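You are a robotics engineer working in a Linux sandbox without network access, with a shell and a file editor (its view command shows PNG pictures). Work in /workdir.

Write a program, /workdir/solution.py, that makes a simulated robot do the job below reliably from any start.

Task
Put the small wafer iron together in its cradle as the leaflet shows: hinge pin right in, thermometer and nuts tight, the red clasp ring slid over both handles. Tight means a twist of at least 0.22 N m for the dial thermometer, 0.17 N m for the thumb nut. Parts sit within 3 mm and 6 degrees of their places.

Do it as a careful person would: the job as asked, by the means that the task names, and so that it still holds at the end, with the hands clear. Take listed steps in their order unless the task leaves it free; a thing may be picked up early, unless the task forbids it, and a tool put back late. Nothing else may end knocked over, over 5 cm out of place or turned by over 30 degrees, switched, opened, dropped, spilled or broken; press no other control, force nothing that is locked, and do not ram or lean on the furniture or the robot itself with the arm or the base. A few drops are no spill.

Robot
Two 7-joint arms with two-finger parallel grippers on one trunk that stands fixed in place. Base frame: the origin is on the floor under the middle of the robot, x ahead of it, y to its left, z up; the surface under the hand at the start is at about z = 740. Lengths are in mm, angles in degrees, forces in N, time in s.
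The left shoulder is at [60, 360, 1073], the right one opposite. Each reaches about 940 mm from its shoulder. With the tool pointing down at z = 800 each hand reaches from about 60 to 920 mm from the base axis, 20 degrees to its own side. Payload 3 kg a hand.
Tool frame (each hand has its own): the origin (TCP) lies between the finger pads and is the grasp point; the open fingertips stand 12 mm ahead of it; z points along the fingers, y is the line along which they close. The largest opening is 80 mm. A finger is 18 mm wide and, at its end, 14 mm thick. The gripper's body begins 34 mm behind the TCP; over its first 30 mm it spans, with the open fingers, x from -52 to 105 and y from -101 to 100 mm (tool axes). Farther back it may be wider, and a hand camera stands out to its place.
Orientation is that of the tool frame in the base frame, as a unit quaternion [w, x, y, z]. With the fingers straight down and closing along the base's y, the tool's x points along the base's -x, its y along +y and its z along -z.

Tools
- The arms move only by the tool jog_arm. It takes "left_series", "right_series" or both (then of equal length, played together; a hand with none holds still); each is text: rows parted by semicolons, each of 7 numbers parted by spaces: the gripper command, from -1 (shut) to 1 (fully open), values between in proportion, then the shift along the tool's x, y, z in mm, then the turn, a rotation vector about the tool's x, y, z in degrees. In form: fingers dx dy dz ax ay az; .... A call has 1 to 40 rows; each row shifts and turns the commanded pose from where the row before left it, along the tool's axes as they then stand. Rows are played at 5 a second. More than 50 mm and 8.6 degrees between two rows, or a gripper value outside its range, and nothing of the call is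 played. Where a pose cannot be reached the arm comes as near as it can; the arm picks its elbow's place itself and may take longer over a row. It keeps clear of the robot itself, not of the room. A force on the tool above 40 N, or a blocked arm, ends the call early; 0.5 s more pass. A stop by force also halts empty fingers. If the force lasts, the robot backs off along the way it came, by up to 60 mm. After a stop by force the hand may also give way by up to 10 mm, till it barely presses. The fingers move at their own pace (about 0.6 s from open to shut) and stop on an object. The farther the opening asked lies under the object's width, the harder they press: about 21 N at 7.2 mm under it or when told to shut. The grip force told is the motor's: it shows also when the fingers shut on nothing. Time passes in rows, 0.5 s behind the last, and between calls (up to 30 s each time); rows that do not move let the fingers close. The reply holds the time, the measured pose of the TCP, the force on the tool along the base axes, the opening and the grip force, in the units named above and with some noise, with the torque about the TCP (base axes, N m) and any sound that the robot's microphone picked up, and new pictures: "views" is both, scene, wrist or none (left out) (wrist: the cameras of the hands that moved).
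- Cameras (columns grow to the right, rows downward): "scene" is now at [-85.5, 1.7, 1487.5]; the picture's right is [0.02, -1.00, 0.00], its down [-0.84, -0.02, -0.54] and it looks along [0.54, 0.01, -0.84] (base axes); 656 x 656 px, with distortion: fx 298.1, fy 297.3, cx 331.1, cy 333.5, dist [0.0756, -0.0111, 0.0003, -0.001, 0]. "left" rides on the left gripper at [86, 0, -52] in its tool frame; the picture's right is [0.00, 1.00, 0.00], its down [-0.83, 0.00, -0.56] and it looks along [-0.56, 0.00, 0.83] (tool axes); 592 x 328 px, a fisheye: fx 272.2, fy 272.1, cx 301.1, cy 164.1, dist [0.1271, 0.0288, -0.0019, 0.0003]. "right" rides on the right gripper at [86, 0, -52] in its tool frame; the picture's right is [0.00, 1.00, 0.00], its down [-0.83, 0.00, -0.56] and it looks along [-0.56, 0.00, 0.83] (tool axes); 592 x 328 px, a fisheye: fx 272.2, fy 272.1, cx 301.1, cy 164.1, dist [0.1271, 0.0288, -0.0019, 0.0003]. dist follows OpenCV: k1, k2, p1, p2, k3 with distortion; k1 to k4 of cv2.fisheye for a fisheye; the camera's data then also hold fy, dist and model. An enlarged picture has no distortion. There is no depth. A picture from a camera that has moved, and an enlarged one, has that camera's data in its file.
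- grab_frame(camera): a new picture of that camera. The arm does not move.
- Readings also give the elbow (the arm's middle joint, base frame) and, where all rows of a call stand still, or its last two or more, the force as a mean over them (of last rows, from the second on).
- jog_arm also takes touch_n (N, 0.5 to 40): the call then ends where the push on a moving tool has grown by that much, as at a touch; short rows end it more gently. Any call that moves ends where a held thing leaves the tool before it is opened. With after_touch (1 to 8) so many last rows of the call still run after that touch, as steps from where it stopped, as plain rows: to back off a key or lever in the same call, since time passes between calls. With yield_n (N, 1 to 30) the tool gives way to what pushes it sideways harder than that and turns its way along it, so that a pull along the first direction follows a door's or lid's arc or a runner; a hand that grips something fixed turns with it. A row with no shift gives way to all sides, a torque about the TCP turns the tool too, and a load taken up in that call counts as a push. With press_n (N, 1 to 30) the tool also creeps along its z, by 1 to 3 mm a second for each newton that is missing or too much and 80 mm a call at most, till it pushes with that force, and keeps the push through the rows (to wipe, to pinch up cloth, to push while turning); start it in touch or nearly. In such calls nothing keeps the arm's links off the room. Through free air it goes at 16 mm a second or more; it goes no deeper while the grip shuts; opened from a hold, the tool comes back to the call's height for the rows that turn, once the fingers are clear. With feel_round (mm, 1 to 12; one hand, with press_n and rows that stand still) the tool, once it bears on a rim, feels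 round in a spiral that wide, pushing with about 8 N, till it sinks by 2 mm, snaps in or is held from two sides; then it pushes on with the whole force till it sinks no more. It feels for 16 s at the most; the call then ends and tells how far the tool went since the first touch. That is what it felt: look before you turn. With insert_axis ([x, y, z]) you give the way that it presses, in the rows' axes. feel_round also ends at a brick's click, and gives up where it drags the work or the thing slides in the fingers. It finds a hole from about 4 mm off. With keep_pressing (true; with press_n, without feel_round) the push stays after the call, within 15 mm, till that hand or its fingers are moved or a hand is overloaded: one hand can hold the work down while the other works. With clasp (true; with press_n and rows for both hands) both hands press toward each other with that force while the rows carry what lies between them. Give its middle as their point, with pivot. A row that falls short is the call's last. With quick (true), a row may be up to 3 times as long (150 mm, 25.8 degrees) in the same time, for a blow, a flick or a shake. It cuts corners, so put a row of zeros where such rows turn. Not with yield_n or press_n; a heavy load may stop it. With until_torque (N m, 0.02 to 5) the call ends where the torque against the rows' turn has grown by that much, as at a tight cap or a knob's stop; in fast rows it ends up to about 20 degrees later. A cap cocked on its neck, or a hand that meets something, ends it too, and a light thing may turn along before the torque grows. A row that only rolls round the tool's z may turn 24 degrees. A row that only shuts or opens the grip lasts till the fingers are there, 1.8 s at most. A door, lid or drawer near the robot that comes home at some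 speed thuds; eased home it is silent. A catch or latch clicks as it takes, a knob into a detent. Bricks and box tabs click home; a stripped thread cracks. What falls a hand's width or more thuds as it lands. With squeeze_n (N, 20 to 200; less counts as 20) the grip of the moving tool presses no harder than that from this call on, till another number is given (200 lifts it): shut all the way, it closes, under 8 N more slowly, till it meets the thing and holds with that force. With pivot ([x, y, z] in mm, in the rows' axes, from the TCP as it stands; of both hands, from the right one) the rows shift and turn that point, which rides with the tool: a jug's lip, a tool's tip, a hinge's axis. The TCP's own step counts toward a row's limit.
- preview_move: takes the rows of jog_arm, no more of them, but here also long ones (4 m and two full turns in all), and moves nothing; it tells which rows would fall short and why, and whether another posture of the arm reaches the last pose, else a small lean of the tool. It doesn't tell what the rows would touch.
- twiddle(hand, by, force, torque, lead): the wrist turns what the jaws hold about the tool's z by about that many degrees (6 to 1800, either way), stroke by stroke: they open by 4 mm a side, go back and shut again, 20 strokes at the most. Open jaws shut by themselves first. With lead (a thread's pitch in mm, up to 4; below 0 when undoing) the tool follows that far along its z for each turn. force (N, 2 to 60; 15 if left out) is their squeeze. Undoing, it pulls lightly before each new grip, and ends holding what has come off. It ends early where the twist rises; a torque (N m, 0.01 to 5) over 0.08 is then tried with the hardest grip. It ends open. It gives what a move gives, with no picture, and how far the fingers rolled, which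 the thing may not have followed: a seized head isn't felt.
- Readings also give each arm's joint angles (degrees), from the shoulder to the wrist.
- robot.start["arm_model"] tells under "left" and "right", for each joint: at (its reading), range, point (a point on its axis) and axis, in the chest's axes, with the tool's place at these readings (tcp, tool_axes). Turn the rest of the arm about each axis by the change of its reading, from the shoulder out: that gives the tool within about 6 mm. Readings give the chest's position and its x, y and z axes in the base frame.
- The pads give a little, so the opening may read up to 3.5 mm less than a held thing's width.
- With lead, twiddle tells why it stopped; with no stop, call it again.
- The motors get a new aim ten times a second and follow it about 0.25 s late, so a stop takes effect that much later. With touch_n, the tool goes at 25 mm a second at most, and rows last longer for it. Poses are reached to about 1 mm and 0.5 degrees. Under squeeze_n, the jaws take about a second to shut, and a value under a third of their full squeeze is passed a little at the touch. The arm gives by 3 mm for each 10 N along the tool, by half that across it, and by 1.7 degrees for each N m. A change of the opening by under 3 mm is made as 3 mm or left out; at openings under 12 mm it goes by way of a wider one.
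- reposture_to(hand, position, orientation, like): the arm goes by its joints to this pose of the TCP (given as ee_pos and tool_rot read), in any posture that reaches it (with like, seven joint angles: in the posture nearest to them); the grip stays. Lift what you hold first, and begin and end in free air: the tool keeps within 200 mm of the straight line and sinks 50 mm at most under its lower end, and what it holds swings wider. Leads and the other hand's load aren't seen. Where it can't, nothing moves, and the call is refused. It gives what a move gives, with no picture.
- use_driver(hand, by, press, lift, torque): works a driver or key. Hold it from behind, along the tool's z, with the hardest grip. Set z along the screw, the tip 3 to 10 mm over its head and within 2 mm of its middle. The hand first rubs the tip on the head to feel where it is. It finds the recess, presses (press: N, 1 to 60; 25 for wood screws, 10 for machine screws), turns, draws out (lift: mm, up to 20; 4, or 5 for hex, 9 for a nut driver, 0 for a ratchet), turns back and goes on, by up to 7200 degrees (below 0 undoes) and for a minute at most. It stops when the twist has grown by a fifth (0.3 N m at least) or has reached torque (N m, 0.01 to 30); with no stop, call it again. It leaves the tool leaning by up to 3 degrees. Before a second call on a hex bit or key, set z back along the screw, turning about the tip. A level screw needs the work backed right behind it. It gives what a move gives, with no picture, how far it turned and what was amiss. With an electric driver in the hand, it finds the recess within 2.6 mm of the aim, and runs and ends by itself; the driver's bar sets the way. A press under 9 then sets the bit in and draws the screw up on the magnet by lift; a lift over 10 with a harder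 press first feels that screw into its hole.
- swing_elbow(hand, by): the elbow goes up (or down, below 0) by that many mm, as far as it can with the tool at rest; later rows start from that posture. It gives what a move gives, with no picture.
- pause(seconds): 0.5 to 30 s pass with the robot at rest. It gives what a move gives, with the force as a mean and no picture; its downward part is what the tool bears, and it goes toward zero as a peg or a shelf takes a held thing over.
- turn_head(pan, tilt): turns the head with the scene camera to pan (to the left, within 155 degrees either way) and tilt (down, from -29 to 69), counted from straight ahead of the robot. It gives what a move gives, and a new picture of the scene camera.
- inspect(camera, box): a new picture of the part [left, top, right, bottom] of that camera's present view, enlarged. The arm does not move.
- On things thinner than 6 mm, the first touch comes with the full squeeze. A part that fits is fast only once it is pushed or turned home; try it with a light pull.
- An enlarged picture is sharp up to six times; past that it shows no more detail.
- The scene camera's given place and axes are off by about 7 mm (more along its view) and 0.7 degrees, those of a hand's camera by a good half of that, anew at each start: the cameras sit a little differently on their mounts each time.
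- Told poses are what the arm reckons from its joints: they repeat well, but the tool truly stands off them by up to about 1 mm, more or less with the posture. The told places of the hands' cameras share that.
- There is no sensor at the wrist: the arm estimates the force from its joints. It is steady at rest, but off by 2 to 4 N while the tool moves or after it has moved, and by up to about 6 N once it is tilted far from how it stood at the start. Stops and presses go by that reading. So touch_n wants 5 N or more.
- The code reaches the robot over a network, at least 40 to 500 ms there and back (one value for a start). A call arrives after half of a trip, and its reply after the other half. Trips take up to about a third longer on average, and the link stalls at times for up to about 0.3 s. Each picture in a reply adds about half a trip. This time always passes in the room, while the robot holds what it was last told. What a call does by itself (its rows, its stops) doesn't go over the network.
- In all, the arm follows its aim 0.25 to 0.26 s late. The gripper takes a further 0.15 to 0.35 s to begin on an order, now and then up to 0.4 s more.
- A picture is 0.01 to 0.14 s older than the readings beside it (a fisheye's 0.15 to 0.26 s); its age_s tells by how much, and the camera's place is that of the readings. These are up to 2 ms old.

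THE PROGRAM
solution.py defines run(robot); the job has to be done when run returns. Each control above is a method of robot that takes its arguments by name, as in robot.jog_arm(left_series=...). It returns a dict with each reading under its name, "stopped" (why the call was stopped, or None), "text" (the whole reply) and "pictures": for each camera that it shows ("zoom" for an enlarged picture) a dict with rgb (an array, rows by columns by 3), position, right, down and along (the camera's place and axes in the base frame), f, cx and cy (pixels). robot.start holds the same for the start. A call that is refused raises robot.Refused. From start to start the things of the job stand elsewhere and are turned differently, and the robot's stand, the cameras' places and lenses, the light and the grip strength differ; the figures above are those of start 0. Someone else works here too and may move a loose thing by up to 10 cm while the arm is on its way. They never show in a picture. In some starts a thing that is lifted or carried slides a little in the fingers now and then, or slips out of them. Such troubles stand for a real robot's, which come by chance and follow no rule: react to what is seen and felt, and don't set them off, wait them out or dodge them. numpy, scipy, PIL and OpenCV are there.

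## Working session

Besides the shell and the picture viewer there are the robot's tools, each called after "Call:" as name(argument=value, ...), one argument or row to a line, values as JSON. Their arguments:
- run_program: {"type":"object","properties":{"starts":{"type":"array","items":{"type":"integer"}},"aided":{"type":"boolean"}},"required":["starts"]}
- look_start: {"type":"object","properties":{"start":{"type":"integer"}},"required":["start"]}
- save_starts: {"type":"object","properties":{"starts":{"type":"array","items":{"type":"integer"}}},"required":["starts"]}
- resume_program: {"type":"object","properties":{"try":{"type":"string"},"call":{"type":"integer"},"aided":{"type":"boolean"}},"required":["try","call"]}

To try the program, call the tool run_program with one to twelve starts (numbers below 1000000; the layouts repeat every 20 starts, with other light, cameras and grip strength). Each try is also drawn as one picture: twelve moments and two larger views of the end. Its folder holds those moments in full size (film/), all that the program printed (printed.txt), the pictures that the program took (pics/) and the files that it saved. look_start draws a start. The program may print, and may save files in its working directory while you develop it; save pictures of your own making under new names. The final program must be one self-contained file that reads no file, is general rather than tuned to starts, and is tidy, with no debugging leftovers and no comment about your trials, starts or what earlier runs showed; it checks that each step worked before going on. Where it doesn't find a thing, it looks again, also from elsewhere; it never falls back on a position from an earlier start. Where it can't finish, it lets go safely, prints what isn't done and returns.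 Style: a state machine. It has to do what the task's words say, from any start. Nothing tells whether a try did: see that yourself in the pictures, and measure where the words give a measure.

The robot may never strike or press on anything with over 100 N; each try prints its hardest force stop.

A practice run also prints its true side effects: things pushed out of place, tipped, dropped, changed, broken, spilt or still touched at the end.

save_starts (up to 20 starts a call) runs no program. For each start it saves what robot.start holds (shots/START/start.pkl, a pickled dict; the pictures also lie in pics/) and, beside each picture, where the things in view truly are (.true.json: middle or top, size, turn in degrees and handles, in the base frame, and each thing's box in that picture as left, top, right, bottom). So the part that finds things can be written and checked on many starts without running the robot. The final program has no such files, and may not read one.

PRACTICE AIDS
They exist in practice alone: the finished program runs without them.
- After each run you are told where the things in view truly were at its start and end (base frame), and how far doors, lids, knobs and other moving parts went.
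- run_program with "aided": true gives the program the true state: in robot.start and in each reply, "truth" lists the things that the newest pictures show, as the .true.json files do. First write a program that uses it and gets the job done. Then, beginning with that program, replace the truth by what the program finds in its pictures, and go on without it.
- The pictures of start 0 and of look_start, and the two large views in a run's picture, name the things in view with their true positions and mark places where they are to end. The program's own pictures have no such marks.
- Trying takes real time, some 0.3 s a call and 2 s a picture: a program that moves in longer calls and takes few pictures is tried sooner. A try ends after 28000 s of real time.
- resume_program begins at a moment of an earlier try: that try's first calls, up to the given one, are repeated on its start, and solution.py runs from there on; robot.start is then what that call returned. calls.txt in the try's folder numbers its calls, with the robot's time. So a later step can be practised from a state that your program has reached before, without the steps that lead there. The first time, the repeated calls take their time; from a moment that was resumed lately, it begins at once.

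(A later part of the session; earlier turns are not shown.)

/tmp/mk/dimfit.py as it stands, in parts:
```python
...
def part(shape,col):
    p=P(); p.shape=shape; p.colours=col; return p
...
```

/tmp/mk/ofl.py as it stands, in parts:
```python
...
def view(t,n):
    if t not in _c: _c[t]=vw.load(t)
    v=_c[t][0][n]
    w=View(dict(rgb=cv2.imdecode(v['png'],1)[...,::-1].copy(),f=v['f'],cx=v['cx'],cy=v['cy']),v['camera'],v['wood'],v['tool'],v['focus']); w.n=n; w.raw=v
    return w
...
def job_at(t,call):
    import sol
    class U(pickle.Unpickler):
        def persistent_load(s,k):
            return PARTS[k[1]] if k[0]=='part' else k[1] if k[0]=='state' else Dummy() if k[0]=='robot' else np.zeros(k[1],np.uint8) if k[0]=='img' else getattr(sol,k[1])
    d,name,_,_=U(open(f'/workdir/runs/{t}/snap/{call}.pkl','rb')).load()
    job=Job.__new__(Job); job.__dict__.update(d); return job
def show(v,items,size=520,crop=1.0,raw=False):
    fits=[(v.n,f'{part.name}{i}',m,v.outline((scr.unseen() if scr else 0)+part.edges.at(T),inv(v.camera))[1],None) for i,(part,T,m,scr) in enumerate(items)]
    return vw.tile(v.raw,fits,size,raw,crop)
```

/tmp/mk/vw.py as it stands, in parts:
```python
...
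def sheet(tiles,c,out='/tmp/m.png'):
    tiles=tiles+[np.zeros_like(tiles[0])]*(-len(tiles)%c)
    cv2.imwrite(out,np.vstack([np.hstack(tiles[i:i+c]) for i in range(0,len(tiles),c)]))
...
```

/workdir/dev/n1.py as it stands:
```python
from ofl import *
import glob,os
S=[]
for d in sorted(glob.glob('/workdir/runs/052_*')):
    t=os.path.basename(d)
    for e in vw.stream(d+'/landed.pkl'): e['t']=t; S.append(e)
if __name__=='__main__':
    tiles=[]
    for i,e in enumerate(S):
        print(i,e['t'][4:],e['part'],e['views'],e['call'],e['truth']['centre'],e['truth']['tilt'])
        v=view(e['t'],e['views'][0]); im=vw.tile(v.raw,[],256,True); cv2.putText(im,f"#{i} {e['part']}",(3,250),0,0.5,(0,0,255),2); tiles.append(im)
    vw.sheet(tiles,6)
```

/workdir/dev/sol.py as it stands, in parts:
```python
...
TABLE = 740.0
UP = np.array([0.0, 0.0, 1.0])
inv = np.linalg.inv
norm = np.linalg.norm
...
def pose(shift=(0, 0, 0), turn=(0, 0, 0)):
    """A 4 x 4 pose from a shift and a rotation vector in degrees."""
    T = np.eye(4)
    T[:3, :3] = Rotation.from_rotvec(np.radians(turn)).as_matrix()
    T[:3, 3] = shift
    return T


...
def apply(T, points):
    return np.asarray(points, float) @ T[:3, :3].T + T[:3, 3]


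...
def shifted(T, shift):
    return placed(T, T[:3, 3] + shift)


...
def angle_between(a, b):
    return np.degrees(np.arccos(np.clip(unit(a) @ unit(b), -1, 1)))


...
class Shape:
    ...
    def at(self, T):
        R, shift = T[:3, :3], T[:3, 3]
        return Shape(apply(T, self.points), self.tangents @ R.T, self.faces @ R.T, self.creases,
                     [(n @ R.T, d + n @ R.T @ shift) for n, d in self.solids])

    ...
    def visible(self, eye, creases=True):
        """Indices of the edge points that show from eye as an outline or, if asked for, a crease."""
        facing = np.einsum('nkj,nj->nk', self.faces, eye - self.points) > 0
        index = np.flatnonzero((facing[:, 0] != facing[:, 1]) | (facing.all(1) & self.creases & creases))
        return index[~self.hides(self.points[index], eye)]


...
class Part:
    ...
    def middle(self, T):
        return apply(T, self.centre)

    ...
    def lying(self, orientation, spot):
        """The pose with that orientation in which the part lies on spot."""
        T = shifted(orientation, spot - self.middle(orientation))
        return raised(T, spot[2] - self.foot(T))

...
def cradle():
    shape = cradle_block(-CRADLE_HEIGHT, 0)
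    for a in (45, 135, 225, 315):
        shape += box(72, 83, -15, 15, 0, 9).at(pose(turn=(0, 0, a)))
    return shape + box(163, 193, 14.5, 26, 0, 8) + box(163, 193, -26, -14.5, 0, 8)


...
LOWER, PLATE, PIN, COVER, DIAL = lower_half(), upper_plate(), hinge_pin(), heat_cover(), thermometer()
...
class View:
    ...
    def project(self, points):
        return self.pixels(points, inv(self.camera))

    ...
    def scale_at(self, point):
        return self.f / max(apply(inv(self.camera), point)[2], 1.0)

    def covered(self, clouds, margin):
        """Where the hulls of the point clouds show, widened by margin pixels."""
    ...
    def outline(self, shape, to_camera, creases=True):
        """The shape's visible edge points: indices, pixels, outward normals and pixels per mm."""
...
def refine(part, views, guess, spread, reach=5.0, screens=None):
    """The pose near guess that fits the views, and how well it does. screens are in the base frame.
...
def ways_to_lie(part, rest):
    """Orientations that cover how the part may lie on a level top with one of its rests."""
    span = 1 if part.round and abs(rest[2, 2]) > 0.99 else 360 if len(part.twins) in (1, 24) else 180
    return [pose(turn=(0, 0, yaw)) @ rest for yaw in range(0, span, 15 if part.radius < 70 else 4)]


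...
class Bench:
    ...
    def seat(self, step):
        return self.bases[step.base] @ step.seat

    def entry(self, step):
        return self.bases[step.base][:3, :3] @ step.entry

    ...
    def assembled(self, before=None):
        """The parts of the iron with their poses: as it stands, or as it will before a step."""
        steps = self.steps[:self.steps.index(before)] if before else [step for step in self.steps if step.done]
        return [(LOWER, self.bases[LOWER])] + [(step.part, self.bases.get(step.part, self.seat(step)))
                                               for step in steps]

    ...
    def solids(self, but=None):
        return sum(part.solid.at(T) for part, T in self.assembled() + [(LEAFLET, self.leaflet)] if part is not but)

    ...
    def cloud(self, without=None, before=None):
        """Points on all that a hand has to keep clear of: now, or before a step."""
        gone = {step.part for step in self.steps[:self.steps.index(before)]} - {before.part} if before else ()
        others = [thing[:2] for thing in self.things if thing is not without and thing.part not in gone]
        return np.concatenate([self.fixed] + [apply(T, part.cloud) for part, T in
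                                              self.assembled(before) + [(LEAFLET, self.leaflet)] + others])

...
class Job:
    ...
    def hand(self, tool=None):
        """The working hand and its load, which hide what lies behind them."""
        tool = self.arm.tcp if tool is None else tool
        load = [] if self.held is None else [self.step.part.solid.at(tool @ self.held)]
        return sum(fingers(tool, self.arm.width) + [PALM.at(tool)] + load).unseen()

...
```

```bash
cd /workdir/dev && cat > n3.py <<'E'
from n1 import *
def relief(bench):
    hulls=sorted((h for part,T in bench.assembled() for h in part.hulls(T)),key=lambda h:h[:,2].max())
    m=np.full((1400,2000),TABLE,np.float32)
    for h in hulls: cv2.fillConvexPoly(m,cv2.convexHull(np.int32(np.round(h[:,1::-1]+(1000,0)))),float(h[:,2].max()))
    return lambda p: m[np.int32(p[...,0]+.5),np.int32(p[...,1]+1000.5)]
def scan(part,view,bench,step,point,screens,ACROSS=1.0,STEP=2):
    heights=relief(bench); to_cam=inv(view.camera)
    scale=view.scale_at(point)
    iron=sum(p.edges.at(T) for p,T in bench.assembled())+screens
    fresh=np.float32(~view.covered(iron.points[iron.visible(view.eye),None],1.2*scale))
    grid=np.array([(x,y,0) for x in range(-60,61,STEP) for y in range(-60,61,STEP)],float)
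    def rate(T,shifts):
        index,_,normals,_=view.outline(part.edges.at(T),to_cam)
        k=max(1,len(index)//80); index,normals=index[::k],normals[::k]
        if not len(index) or not len(shifts): return 0,T
        px=np.float32(view.project(apply(T,part.edges.points[index])+shifts[:,None]))
        a,b=(cv2.remap(view.tones,px+np.float32(s*ACROSS*scale*normals),None,cv2.INTER_LINEAR,borderMode=cv2.BORDER_REPLICATE) for s in (-1,1))
        sc=(np.minimum(norm(a-b,axis=2),0.15)*cv2.remap(fresh,px,None,cv2.INTER_NEAREST)).mean(1)/0.15
        return sc.max(),shifted(T,shifts[sc.argmax()])
    out=[rate(bench.seat(step),-np.arange(0,step.run_up,1.0)[:,None]*bench.entry(step))]
    ways=[w for r in part.rests for w in ways_to_lie(part,r)]
    if part is COVER: ways+=ways_to_lie(part,pose(turn=(0,12,0)))
    for way in ways:
        T=part.lying(way,point); c=apply(T,part.cloud[::max(1,len(part.cloud)//120)])
        lift=(heights(c+grid[:,None])-c[:,2]).max(1)
        keep=lift+c[:,2].min()>TABLE+3
        out.append(rate(T,(grid+lift[:,None]*UP)[keep]))
    return sorted(out,key=lambda o:-o[0]),rate
if __name__=='__main__':
  tiles=[]
  for i in map(int,sys.argv[1:]) if sys.argv[1:] else range(len(S)):
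    e=S[i]; job=job_at(e['t'],e['call']); part=job.step.part; b=job.bench; truth=np.array(e['truth']['centre'])
    for n in e['views'][:2]:
        v=view(e['t'],n); job.arm.width=e['width']; job.held=None; screens=job.hand(v.tool)
        t0=time.time(); out,rate=scan(part,v,b,job.step,e['point'],screens); t1=time.time()
        fits=[]
        for s,T in out[:6]:
            for reach in (1.9,4):
                F,m=refine(part,[v],T,[3,3,1.5,6,6,8],reach,screens+b.solids()); fits.append((rate(F,np.zeros((1,3)))[0],m,F))
        s,m,F=max(fits,key=lambda f:f[0]*f[1])
        print(i,part.name[:9],'ON ' if truth[2]>770 else 'off',n,f'coarse {out[0][0]:.2f} err {norm(part.middle(out[0][1])-truth):.0f} | fine s {s:.2f} m {m:.2f} prod {s*m:.2f} err {(part.middle(F)-truth).round(0)} tilt {angle_between(F[:3,2],UP):.0f}/{e["truth"]["tilt"]} t {t1-t0:.1f} {time.time()-t1:.1f}',flush=True)
        if n==e['views'][0]: tiles.append(show(v,[(part,F,m,screens+b.solids())],256))
  vw.sheet(tiles,min(6,len(tiles)))
E
time python3 n3.py
```

```text
0 thumb nut off 73 coarse 0.78 err 88 | fine s 0.77 m 0.32 prod 0.25 err [ 61. 139.  31.] tilt 89/180 t 0.8 0.4
0 thumb nut off 74 coarse 0.93 err 88 | fine s 0.93 m 0.63 prod 0.59 err [63. 45. 41.] tilt 91/180 t 0.8 0.4
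1 thumb nut ON  106 coarse 0.82 err 2 | fine s 0.78 m 0.81 prod 0.63 err [-1. -0.  1.] tilt 1/0 t 0.8 0.4
1 thumb nut ON  107 coarse 0.87 err 22 | fine s 0.79 m 0.60 prod 0.47 err [-1. -6.  7.] tilt 2/0 t 0.7 0.4
2 handle gr off 71 coarse 0.73 err 142 | fine s 0.66 m 0.51 prod 0.34 err [129.  55.  30.] tilt 7/172 t 0.6 0.5
2 handle gr off 72 coarse 0.72 err 178 | fine s 0.59 m 0.53 prod 0.31 err [155.   9.  50.] tilt 2/172 t 0.6 0.5
3 thumb nut ON  86 coarse 0.84 err 6 | fine s 0.81 m 0.65 prod 0.52 err [ 0.  0. -1.] tilt 0/0 t 0.8 0.4
3 thumb nut ON  87 coarse 0.80 err 48 | fine s 0.79 m 0.67 prod 0.53 err [-0.  0. -0.] tilt 1/0 t 0.8 0.4
4 thumb nut off 107 coarse 0.75 err 60 | fine s 0.72 m 0.42 prod 0.30 err [-27.  98.  71.] tilt 90/180 t 0.8 0.5
4 thumb nut off 108 coarse 0.77 err 99 | fine s 0.78 m 0.33 prod 0.26 err [-26.  60.  75.] tilt 91/180 t 0.8 0.4
5 heat cove ON  35 coarse 0.79 err 0 | fine s 0.84 m 0.83 prod 0.70 err [-1.  0.  0.] tilt 11/11 t 2.8 0.5
5 heat cove ON  36 coarse 0.77 err 0 | fine s 0.80 m 0.79 prod 0.63 err [-1. -0.  0.] tilt 11/11 t 2.5 0.5
6 thermomet off 49 coarse 0.76 err 164 | fine s 0.58 m 0.65 prod 0.38 err [-36. 151.  55.] tilt 88/180 t 2.6 0.5
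6 thermomet off 50 coarse 0.71 err 163 | fine s 0.57 m 0.39 prod 0.22 err [-32. 150.  58.] tilt 63/180 t 2.9 0.5
7 spacer ON  76 coarse 0.83 err 30 | fine s 0.85 m 0.44 prod 0.37 err [-24. -16. -14.] tilt 93/0 t 0.5 0.4
7 spacer ON  77 coarse 0.88 err 59 | fine s 0.84 m 0.43 prod 0.36 err [-23. -52. -14.] tilt 89/0 t 0.4 0.4
8 spacer off 94 coarse 0.81 err 65 | fine s 0.83 m 0.44 prod 0.37 err [57. -9. 31.] tilt 91/90 t 0.4 0.4
8 spacer off 95 coarse 0.84 err 79 | fine s 0.74 m 0.70 prod 0.52 err [65. -6. 38.] tilt 86/90 t 0.4 0.4
9 handle gr off 109 coarse 0.74 err 179 | fine s 0.75 m 0.48 prod 0.36 err [-144.  101.   37.] tilt 4/0 t 0.6 0.5
9 handle gr off 110 coarse 0.66 err 178 | fine s 0.66 m 0.44 prod 0.29 err [-119.  100.   85.] tilt 3/0 t 0.6 0.6
10 thumb nut ON  124 coarse 0.82 err 14 | fine s 0.82 m 0.84 prod 0.69 err [-0. -1.  1.] tilt 0/0 t 0.8 0.4
10 thumb nut ON  125 coarse 0.89 err 62 | fine s 0.90 m 0.61 prod 0.55 err [-26. -39. -42.] tilt 93/0 t 0.8 0.4
11 thumb nut ON  145 coarse 0.83 err 1 | fine s 0.81 m 0.89 prod 0.72 err [-1. -0.  0.] tilt 1/0 t 0.8 0.4
11 thumb nut ON  146 coarse 0.78 err 29 | fine s 0.73 m 0.81 prod 0.59 err [-0. -1.  1.] tilt 1/0 t 0.7 0.5
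12 hinge pin ON  28 coarse 0.88 err 3 | fine s 1.00 m 0.80 prod 0.80 err [-0. -1. -1.] tilt 95/84 t 3.0 0.4
12 hinge pin ON  29 coarse 0.93 err 2 | fine s 0.99 m 0.79 prod 0.78 err [-0. -1. -0.] tilt 95/84 t 2.9 0.4
13 heat cove ON  40 coarse 0.76 err 6 | fine s 0.90 m 0.78 prod 0.70 err [-3.  0.  2.] tilt 26/25 t 2.5 0.5
13 heat cove ON  41 coarse 0.78 err 7 | fine s 0.95 m 0.84 prod 0.79 err [-2. -1.  1.] tilt 25/25 t 2.4 0.5
14 thermomet off 58 coarse 0.71 err 98 | fine s 0.74 m 0.64 prod 0.47 err [65.  6. 40.] tilt 67/62 t 3.3 0.5
14 thermomet off 59 coarse 0.68 err 100 | fine s 0.60 m 0.34 prod 0.20 err [55. 71. 49.] tilt 86/62 t 3.2 0.5
15 spacer ON  76 coarse 0.75 err 5 | fine s 0.75 m 0.53 prod 0.40 err [ 4.  1. -0.] tilt 86/90 t 0.4 0.4
15 spacer ON  77 coarse 0.91 err 94 | fine s 0.86 m 0.76 prod 0.66 err [-0. -1. -0.] tilt 91/90 t 0.4 0.4
16 spacer ON  94 coarse 0.75 err 41 | fine s 0.83 m 0.37 prod 0.31 err [-22.   5. -35.] tilt 89/39 t 0.4 0.4
16 spacer ON  95 coarse 0.92 err 46 | fine s 0.91 m 0.52 prod 0.48 err [ 21.  -9. -40.] tilt 89/39 t 0.4 0.4
17 handle gr ON  112 coarse 0.84 err 1 | fine s 0.86 m 0.92 prod 0.79 err [-1.  0.  0.] tilt 0/0 t 0.6 0.5
17 handle gr ON  113 coarse 0.78 err 1 | fine s 0.81 m 0.87 prod 0.71 err [-0.  1. -0.] tilt 0/0 t 0.5 0.5
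18 thumb nut off 126 coarse 0.69 err 86 | fine s 0.78 m 0.40 prod 0.31 err [72.  7. 64.] tilt 92/90 t 0.8 0.5
18 thumb nut off 127 coarse 0.83 err 103 | fine s 0.70 m 0.62 prod 0.43 err [ 26. -70.  69.] tilt 90/90 t 0.8 0.4
19 thumb nut ON  151 coarse 0.76 err 1 | fine s 0.69 m 0.64 prod 0.44 err [-0.  0.  0.] tilt 1/0 t 0.8 0.5
19 thumb nut ON  152 coarse 0.87 err 16 | fine s 0.85 m 0.64 prod 0.55 err [-12. -10.   2.] tilt 89/0 t 0.8 0.4
20 thermomet ON  42 coarse 0.74 err 0 | fine s 0.74 m 0.58 prod 0.43 err [ 3. -3. -4.] tilt 3/0 t 3.5 0.5
20 thermomet ON  43 coarse 0.80 err 1 | fine s 0.85 m 0.57 prod 0.49 err [-1. -3.  4.] tilt 0/0 t 3.5 0.5
21 spacer ON  57 coarse 0.75 err 22 | fine s 0.78 m 0.41 prod 0.32 err [-23. -17.  -5.] tilt 94/0 t 0.4 0.4
21 spacer ON  58 coarse 0.83 err 51 | fine s 0.80 m 0.44 prod 0.36 err [-22. -57.  -1.] tilt 90/0 t 0.4 0.4
22 spacer ON  75 coarse 0.76 err 24 | fine s 0.71 m 0.41 prod 0.29 err [-21.  11.  -3.] tilt 93/0 t 0.4 0.4
22 spacer ON  76 coarse 0.81 err 23 | fine s 0.83 m 0.47 prod 0.39 err [-21.   9.  -5.] tilt 85/0 t 0.4 0.4
23 handle gr ON  87 coarse 0.85 err 1 | fine s 0.87 m 0.94 prod 0.82 err [-1. -0.  0.] tilt 1/0 t 0.7 0.6
23 handle gr ON  88 coarse 0.73 err 1 | fine s 0.75 m 0.87 prod 0.65 err [ 0. -0. -1.] tilt 1/0 t 0.5 0.5
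24 thumb nut off 101 coarse 0.75 err 103 | fine s 0.76 m 0.48 prod 0.36 err [-62.  70.  44.] tilt 92/90 t 0.7 0.4
24 thumb nut off 102 coarse 0.81 err 127 | fine s 0.71 m 0.38 prod 0.27 err [-54.  70.  37.] tilt 86/90 t 0.7 0.4
real	1m23.194s
user	1m23.671s
sys	0m6.003s
```

```bash
cd /workdir/dev && cat > n4.py <<'E'
from n1 import *
from n3 import relief
def contrast(part,view,fresh,T,shifts):
    index,_,normals,scale=view.outline(part.edges.at(T),inv(view.camera))
    k=len(index)//80+1; index,normals=index[::k],normals[::k]
    if not len(index): return np.zeros(len(shifts))
    px=np.float32(view.project(apply(T,part.edges.points[index])+shifts[:,None]))
    a,b=(cv2.remap(view.tones,px+np.float32(s*ACROSS*np.median(scale)*normals),None,cv2.INTER_LINEAR,borderMode=cv2.BORDER_REPLICATE) for s in (-1,1))
    return (np.minimum(norm(a-b,axis=2)/CAP,1)*cv2.remap(fresh,px,None,cv2.INTER_NEAREST)).mean(1)
ACROSS=float(os.environ.get('A',1)); CAP=float(os.environ.get('C',.15)); NV=int(os.environ.get('N',3))
CR=cradle()
tiles=[]
for i in map(int,sys.argv[1:]) if sys.argv[1:] else range(len(S)):
    e=S[i]; job=job_at(e['t'],e['call']); part=job.step.part; b=job.bench; truth=np.array(e['truth']['centre']); step=job.step; point=e['point']
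    views=[view(e['t'],n) for n in e['views'][:NV]]; t0=time.time()
    iron=sum(p.edges.at(T) for p,T in b.assembled())+CR.at(b.bases[LOWER])
    fresh=[np.float32(~v.covered(iron.points[iron.visible(v.eye),None],1.2*v.scale_at(point))) for v in views]
    heights=relief(b)
    grid=np.array([(x,y,0) for x in range(-60,61,2) for y in range(-60,61,2)],float)
    def rate(T,shifts):
        if not len(shifts): return 0,T
        sc=np.mean([contrast(part,v,f,T,shifts) for v,f in zip(views,fresh)],0)
        return sc.max(),shifted(T,shifts[sc.argmax()])
    out=[rate(b.seat(step),-np.arange(0,step.run_up,1.0)[:,None]*b.entry(step))]
    ways=[w for r in part.rests for w in ways_to_lie(part,r)]
    if part is COVER: ways+=ways_to_lie(part,pose(turn=(0,12,0)))
    for way in ways:
        T=part.lying(way,point); c=apply(T,part.cloud[::max(1,len(part.cloud)//120)])
        lift=(heights(c+grid[:,None])-c[:,2]).max(1)
        keep=lift+c[:,2].min()>TABLE+3
        out.append(rate(T,(grid+lift[:,None]*UP)[keep]))
    out.sort(key=lambda o:-o[0]); t1=time.time(); fits=[]
    for s,T in out[:6]:
        for reach in (1.9,4):
            F,m=refine(part,views,T,[3,3,3,8,8,8],reach,b.solids()); fits.append((rate(F,np.zeros((1,3)))[0],m,F))
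    s,m,F=max(fits,key=lambda f:f[0]*f[1])
    print(i,part.name[:9],'ON ' if truth[2]>770 else 'off',f'coarse {out[0][0]:.2f} err {norm(part.middle(out[0][1])-truth):.0f} | fine s {s:.2f} m {m:.2f} prod {s*m:.2f} err {(part.middle(F)-truth).round(0)} tilt {angle_between(F[:3,2],UP):.0f}/{e["truth"]["tilt"]} t {t1-t0:.1f} {time.time()-t1:.1f}',flush=True)
E
(python3 n4.py > /tmp/a.txt &  N=2 python3 n4.py > /tmp/b.txt; wait); cat /tmp/a.txt; echo; cat /tmp/b.txt
```

```text
0 thumb nut off coarse 0.66 err 111 | fine s 0.66 m 0.33 prod 0.22 err [63. 81. 41.] tilt 91/180 t 1.7 1.4
1 thumb nut ON  coarse 0.74 err 2 | fine s 0.75 m 0.70 prod 0.52 err [-0. -0. -0.] tilt 2/0 t 1.7 1.3
2 handle gr off coarse 0.48 err 143 | fine s 0.37 m 0.35 prod 0.13 err [132.  52.  28.] tilt 2/172 t 1.4 1.6
3 thumb nut ON  coarse 0.83 err 2 | fine s 0.85 m 0.64 prod 0.55 err [-0. -0.  0.] tilt 0/0 t 1.5 1.1
4 thumb nut off coarse 0.53 err 98 | fine s 0.50 m 0.30 prod 0.15 err [-25. 111.  75.] tilt 87/180 t 1.4 1.2
5 heat cove ON  coarse 0.70 err 0 | fine s 0.80 m 0.75 prod 0.60 err [-1.  0. -0.] tilt 11/11 t 4.6 1.6
6 thermomet off coarse 0.55 err 132 | fine s 0.43 m 0.30 prod 0.13 err [-81. 129.  51.] tilt 88/180 t 4.3 1.4
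7 spacer ON  coarse 0.62 err 63 | fine s 0.60 m 0.42 prod 0.26 err [-15.  -1.   1.] tilt 71/0 t 0.9 1.1
8 spacer off coarse 0.67 err 79 | fine s 0.57 m 0.45 prod 0.25 err [65. -2. 35.] tilt 86/90 t 0.7 1.1
9 handle gr off coarse 0.51 err 169 | fine s 0.50 m 0.31 prod 0.15 err [-141.   83.   35.] tilt 9/0 t 1.4 1.5
10 thumb nut ON  coarse 0.78 err 1 | fine s 0.81 m 0.80 prod 0.64 err [ 0. -0. -0.] tilt 1/0 t 1.6 1.0
11 thumb nut ON  coarse 0.80 err 1 | fine s 0.75 m 0.78 prod 0.59 err [-0. -0. -0.] tilt 0/0 t 1.4 1.2
12 hinge pin ON  coarse 0.88 err 3 | fine s 0.99 m 0.76 prod 0.75 err [-0. -1. -0.] tilt 95/84 t 4.2 1.3
13 heat cove ON  coarse 0.72 err 5 | fine s 0.91 m 0.75 prod 0.68 err [-1.  0.  0.] tilt 25/25 t 4.9 1.5
14 thermomet off coarse 0.55 err 119 | fine s 0.52 m 0.30 prod 0.16 err [ 96. -12.  52.] tilt 89/62 t 5.0 1.2
15 spacer ON  coarse 0.72 err 2 | fine s 0.84 m 0.73 prod 0.61 err [ 0. -1. -0.] tilt 91/90 t 1.0 0.9
16 spacer ON  coarse 0.58 err 1 | fine s 0.64 m 0.33 prod 0.21 err [ 0.  0. -1.] tilt 4/39 t 0.6 0.9
17 handle gr ON  coarse 0.77 err 1 | fine s 0.78 m 0.90 prod 0.70 err [-0.  0. -0.] tilt 0/0 t 0.9 1.2
18 thumb nut off coarse 0.56 err 59 | fine s 0.44 m 0.31 prod 0.14 err [ 27. -54.  70.] tilt 93/90 t 1.0 1.2
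19 thumb nut ON  coarse 0.73 err 1 | fine s 0.68 m 0.70 prod 0.47 err [-0.  0.  0.] tilt 0/0 t 1.1 1.2
20 thermomet ON  coarse 0.80 err 1 | fine s 0.81 m 0.51 prod 0.41 err [-0. -1. -1.] tilt 2/0 t 4.5 1.5
21 spacer ON  coarse 0.57 err 13 | fine s 0.60 m 0.32 prod 0.19 err [-19.  57.  -1.] tilt 87/0 t 0.6 1.1
22 spacer ON  coarse 0.56 err 21 | fine s 0.57 m 0.53 prod 0.30 err [-1. -1.  1.] tilt 5/0 t 0.7 1.1
23 handle gr ON  coarse 0.77 err 1 | fine s 0.78 m 0.90 prod 0.70 err [-0.  0. -1.] tilt 1/0 t 1.0 1.5
24 thumb nut off coarse 0.61 err 128 | fine s 0.62 m 0.28 prod 0.17 err [-115.   42.   34.] tilt 98/90 t 1.2 1.2

0 thumb nut off coarse 0.66 err 156 | fine s 0.57 m 0.34 prod 0.20 err [63. 89. 42.] tilt 89/180 t 1.2 0.8
1 thumb nut ON  coarse 0.78 err 2 | fine s 0.71 m 0.68 prod 0.48 err [-0. -0. -0.] tilt 2/0 t 1.2 1.0
2 handle gr off coarse 0.54 err 141 | fine s 0.46 m 0.49 prod 0.22 err [126.  53.  39.] tilt 9/172 t 1.0 1.0
3 thumb nut ON  coarse 0.79 err 5 | fine s 0.81 m 0.68 prod 0.56 err [-0.  0.  0.] tilt 0/0 t 1.3 0.7
4 thumb nut off coarse 0.66 err 98 | fine s 0.52 m 0.43 prod 0.22 err [-25. 112.  74.] tilt 86/180 t 1.0 0.9
5 heat cove ON  coarse 0.72 err 0 | fine s 0.80 m 0.79 prod 0.63 err [-1.  0. -0.] tilt 11/11 t 2.9 0.8
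6 thermomet off coarse 0.58 err 134 | fine s 0.47 m 0.25 prod 0.12 err [-34. 151.  53.] tilt 89/180 t 2.6 1.0
7 spacer ON  coarse 0.71 err 62 | fine s 0.73 m 0.46 prod 0.34 err [-17.  -5.   4.] tilt 68/0 t 0.8 0.8
8 spacer off coarse 0.70 err 74 | fine s 0.69 m 0.48 prod 0.33 err [65. -6. 36.] tilt 86/90 t 0.7 0.7
9 handle gr off coarse 0.59 err 155 | fine s 0.56 m 0.36 prod 0.20 err [-142.   91.   38.] tilt 15/0 t 0.9 1.0
10 thumb nut ON  coarse 0.77 err 1 | fine s 0.80 m 0.81 prod 0.65 err [ 0. -1.  0.] tilt 0/0 t 1.2 0.8
11 thumb nut ON  coarse 0.81 err 1 | fine s 0.75 m 0.80 prod 0.60 err [-1. -0.  0.] tilt 0/0 t 1.0 0.8
12 hinge pin ON  coarse 0.91 err 2 | fine s 0.99 m 0.77 prod 0.76 err [-0. -1. -0.] tilt 95/84 t 3.4 0.8
13 heat cove ON  coarse 0.80 err 6 | fine s 0.91 m 0.77 prod 0.70 err [-1.  0.  0.] tilt 25/25 t 3.5 0.8
14 thermomet off coarse 0.61 err 93 | fine s 0.59 m 0.41 prod 0.24 err [64.  7. 40.] tilt 67/62 t 3.1 0.9
15 spacer ON  coarse 0.72 err 2 | fine s 0.84 m 0.75 prod 0.63 err [-0. -1. -0.] tilt 91/90 t 0.6 0.8
16 spacer ON  coarse 0.60 err 1 | fine s 0.63 m 0.30 prod 0.19 err [ 0. -1. -0.] tilt 13/39 t 0.6 0.8
17 handle gr ON  coarse 0.78 err 1 | fine s 0.80 m 0.89 prod 0.72 err [-0.  0. -0.] tilt 1/0 t 0.8 1.0
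18 thumb nut off coarse 0.58 err 110 | fine s 0.55 m 0.35 prod 0.19 err [ 28. -81.  68.] tilt 89/90 t 1.1 0.9
19 thumb nut ON  coarse 0.77 err 1 | fine s 0.74 m 0.69 prod 0.51 err [-0.  0.  0.] tilt 0/0 t 0.9 0.8
20 thermomet ON  coarse 0.77 err 2 | fine s 0.78 m 0.50 prod 0.39 err [ 1. -1. -2.] tilt 3/0 t 3.6 1.0
21 spacer ON  coarse 0.65 err 15 | fine s 0.60 m 0.42 prod 0.25 err [-21.  49.  -7.] tilt 84/0 t 0.6 0.7
22 spacer ON  coarse 0.68 err 15 | fine s 0.66 m 0.38 prod 0.25 err [-15.   1.   2.] tilt 88/0 t 0.7 0.6
23 handle gr ON  coarse 0.75 err 1 | fine s 0.76 m 0.88 prod 0.67 err [ 0.  0. -1.] tilt 1/0 t 0.7 0.9
24 thumb nut off coarse 0.62 err 104 | fine s 0.44 m 0.63 prod 0.28 err [-68. -39.  37.] tilt 84/90 t 1.2 0.7
```

```bash
cd /workdir && cat > solution.py <<'E'
def show(r):
    print([ (k,r[k]) for k in ('right_ee_pos','right_wrist_force','right_wrist_torque','right_width','right_finger_force','right_joint angles','stopped')], r['text'][-300:].replace('\n',' | '))
def run(robot):
    show(robot.start)
    robot.inspect(camera='right',box=[221,150,381,300])
    show(robot.jog_arm(right_series='-1 0 0 0 0 0 0'))
    robot.inspect(camera='right',box=[221,150,381,300])
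    show(robot.pause(seconds=0.5))
E
```

```text
(no output)
```

Call:
resume_program(
  try="051_start142",
  call=222,
)

```text
start 142: the program ran to its end; ended at 476 s after 4 calls; force stops 0; side effects: none; picture: runs/053_start142/film.png
truly, at the start (base frame, mm): upper baking plate middle [402.0, 94.0, 766.0], turned -93.0 degrees; hinge pin middle [412.0, -226.0, 756.0], turned -88.0 degrees; heat cover middle [599.0, 321.0, 751.0], turned 147.0 degrees; handle grip middle [574.0, -353.0, 747.0], turned -82.0 degrees; clasp ring middle [431.0, -516.0, 754.0], turned 176.0 degrees; heat spacer middle [437.0, -149.0, 745.0], turned -87.0 degrees; heat spacer middle [339.0, -385.0, 749.0], turned -157.0 degrees; dial thermometer middle [689.0, -359.0, 752.0], turned 32.0 degrees; thumb nut middle [455.0, -267.0, 754.0], turned -12.0 degrees; thumb nut middle [518.0, -489.0, 746.0], turned 9.0 degrees; iron parts board middle [417.0, -291.0, 746.0], turned -88.0 degrees; small iron lower half middle [592.0, -55.0, 779.0], turned -90.0 degrees; take-home box lid flap middle [502.0, -672.0, 741.0], turned to 0.0 degrees (shut 90.0, open 0.0)
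truly, at the end (base frame, mm): upper baking plate middle [594.0, -57.0, 801.0], turned -90.0 degrees; hinge pin middle [589.0, 119.0, 784.0], turned -91.0 degrees; heat cover middle [594.0, 25.0, 799.0], turned 117.0 degrees; handle grip middle [574.0, -353.0, 747.0], turned -82.0 degrees; clasp ring middle [431.0, -516.0, 754.0], turned 176.0 degrees; heat spacer middle [595.0, -120.0, 793.0], turned -70.0 degrees; heat spacer middle [321.0, -398.0, 745.0], turned -128.0 degrees; dial thermometer middle [594.0, 25.0, 822.0], turned 50.0 degrees; thumb nut middle [456.0, -267.0, 754.0], turned -12.0 degrees; thumb nut middle [518.0, -489.0, 746.0], turned 9.0 degrees; iron parts board middle [418.0, -291.0, 746.0], turned -88.0 degrees; gas knob middle [371.0, 585.0, 768.0], turned -90.0 degrees; take-home box lid flap middle [502.0, -672.0, 741.0], turned to 0.0 degrees (shut 90.0, open 0.0); knob rest middle [377.0, 585.0, 746.0], turned -90.0 degrees; burner cup middle [467.0, 555.0, 766.0], turned -90.0 degrees; burner cap middle [412.0, 485.0, 748.0], turned -90.0 degrees
truly, parts that move: take-home box lid flap turns from 90 (shut) to 0 (open) degrees: 0 at the start, 0 to 0 on the way, 0 at the end; take-home box left lid wing turns from 90 (shut) to 0 (open) degrees: 0 at the start, 0 to 0 on the way, 0 at the end; take-home box left back ear turns from 90 (shut) to 0 (open) degrees: 0 at the start, 0 to 0 on the way, 0 at the end; take-home box lid turns from 90 (shut) to 0 (open) degrees: 0 at the start, 0 to 0 on the way, 0 at the end; take-home box back wall turns from 90 (shut) to 0 (open) degrees: -0 at the start, -0 to -0 on the way, -0 at the end
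[('right_ee_pos', [339.0, -385.2, 765.6]), ('right_wrist_force', [-1.9, -0.1, 2.4]), ('right_wrist_torque', [-0.32, -0.2, 0.15]), ('right_width', 30.9), ('right_finger_force', 0.0), ('right_joint angles', [-123.2, -20.3, 137.9, 164.1, 72.8, 15.2, -56.6]), ('stopped', None)] oint angles: [-123.2, -20.3, 137.9, 164.1, 72.8, 15.2, -56.6] | right_elbow: [198.0, -251.0, 1348.0] | right joints allow a turn about the tool's z of: [180.0, -170.0] | chest position: [-0.3, -0.0, 1073.0] | chest axes: [[1.0, 0.0, 0.0001], [0.0, 1.0, 0.0], [-0.0001, 0.0, 1.0]] | head pan, tilt: [-0.1, 48.0]
[('right_ee_pos', [338.6, -385.3, 766.0]), ('right_wrist_force', [-1.2, -1.0, 1.3]), ('right_wrist_torque', [-0.09, -0.18, 0.1]), ('right_width', 0.0), ('right_finger_force', 31.0), ('right_joint angles', [-123.2, -20.1, 137.8, 164.3, 72.6, 15.1, -56.5]), ('stopped', None)] right_joint angles: [-123.2, -20.1, 137.8, 164.3, 72.6, 15.1, -56.5] | right_elbow: [197.0, -251.0, 1349.0] | right joints allow a turn about the tool's z of: [180.0, -170.0] | chest position: [-0.2, -0.0, 1073.0] | chest axes: [[1.0, 0.0, 0.0], [0.0, 1.0, 0.0], [0.0, 0.0, 1.0]] | head pan, tilt: [-0.1, 48.0]
[('right_ee_pos', [338.6, -385.3, 766.1]), ('right_wrist_force', [-1.1, -1.0, 1.3]), ('right_wrist_torque', [-0.08, -0.16, 0.1]), ('right_width', 0.0), ('right_finger_force', 30.7), ('right_joint angles', [-123.2, -20.1, 137.8, 164.3, 72.6, 15.1, -56.5]), ('stopped', None)] e: [-0.08, -0.16, 0.1] | right_width: 0.0 | right_finger_force: 30.7 | right_joint angles: [-123.2, -20.1, 137.8, 164.3, 72.6, 15.1, -56.5] | right_elbow: [197.0, -251.0, 1349.0] | chest position: [-0.2, -0.0, 1073.0] | chest axes: [[1.0, 0.0, 0.0], [0.0, 1.0, 0.0], [0.0, 0.0, 1.0]] | head pan, tilt: [-0.1, 48.0]
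```

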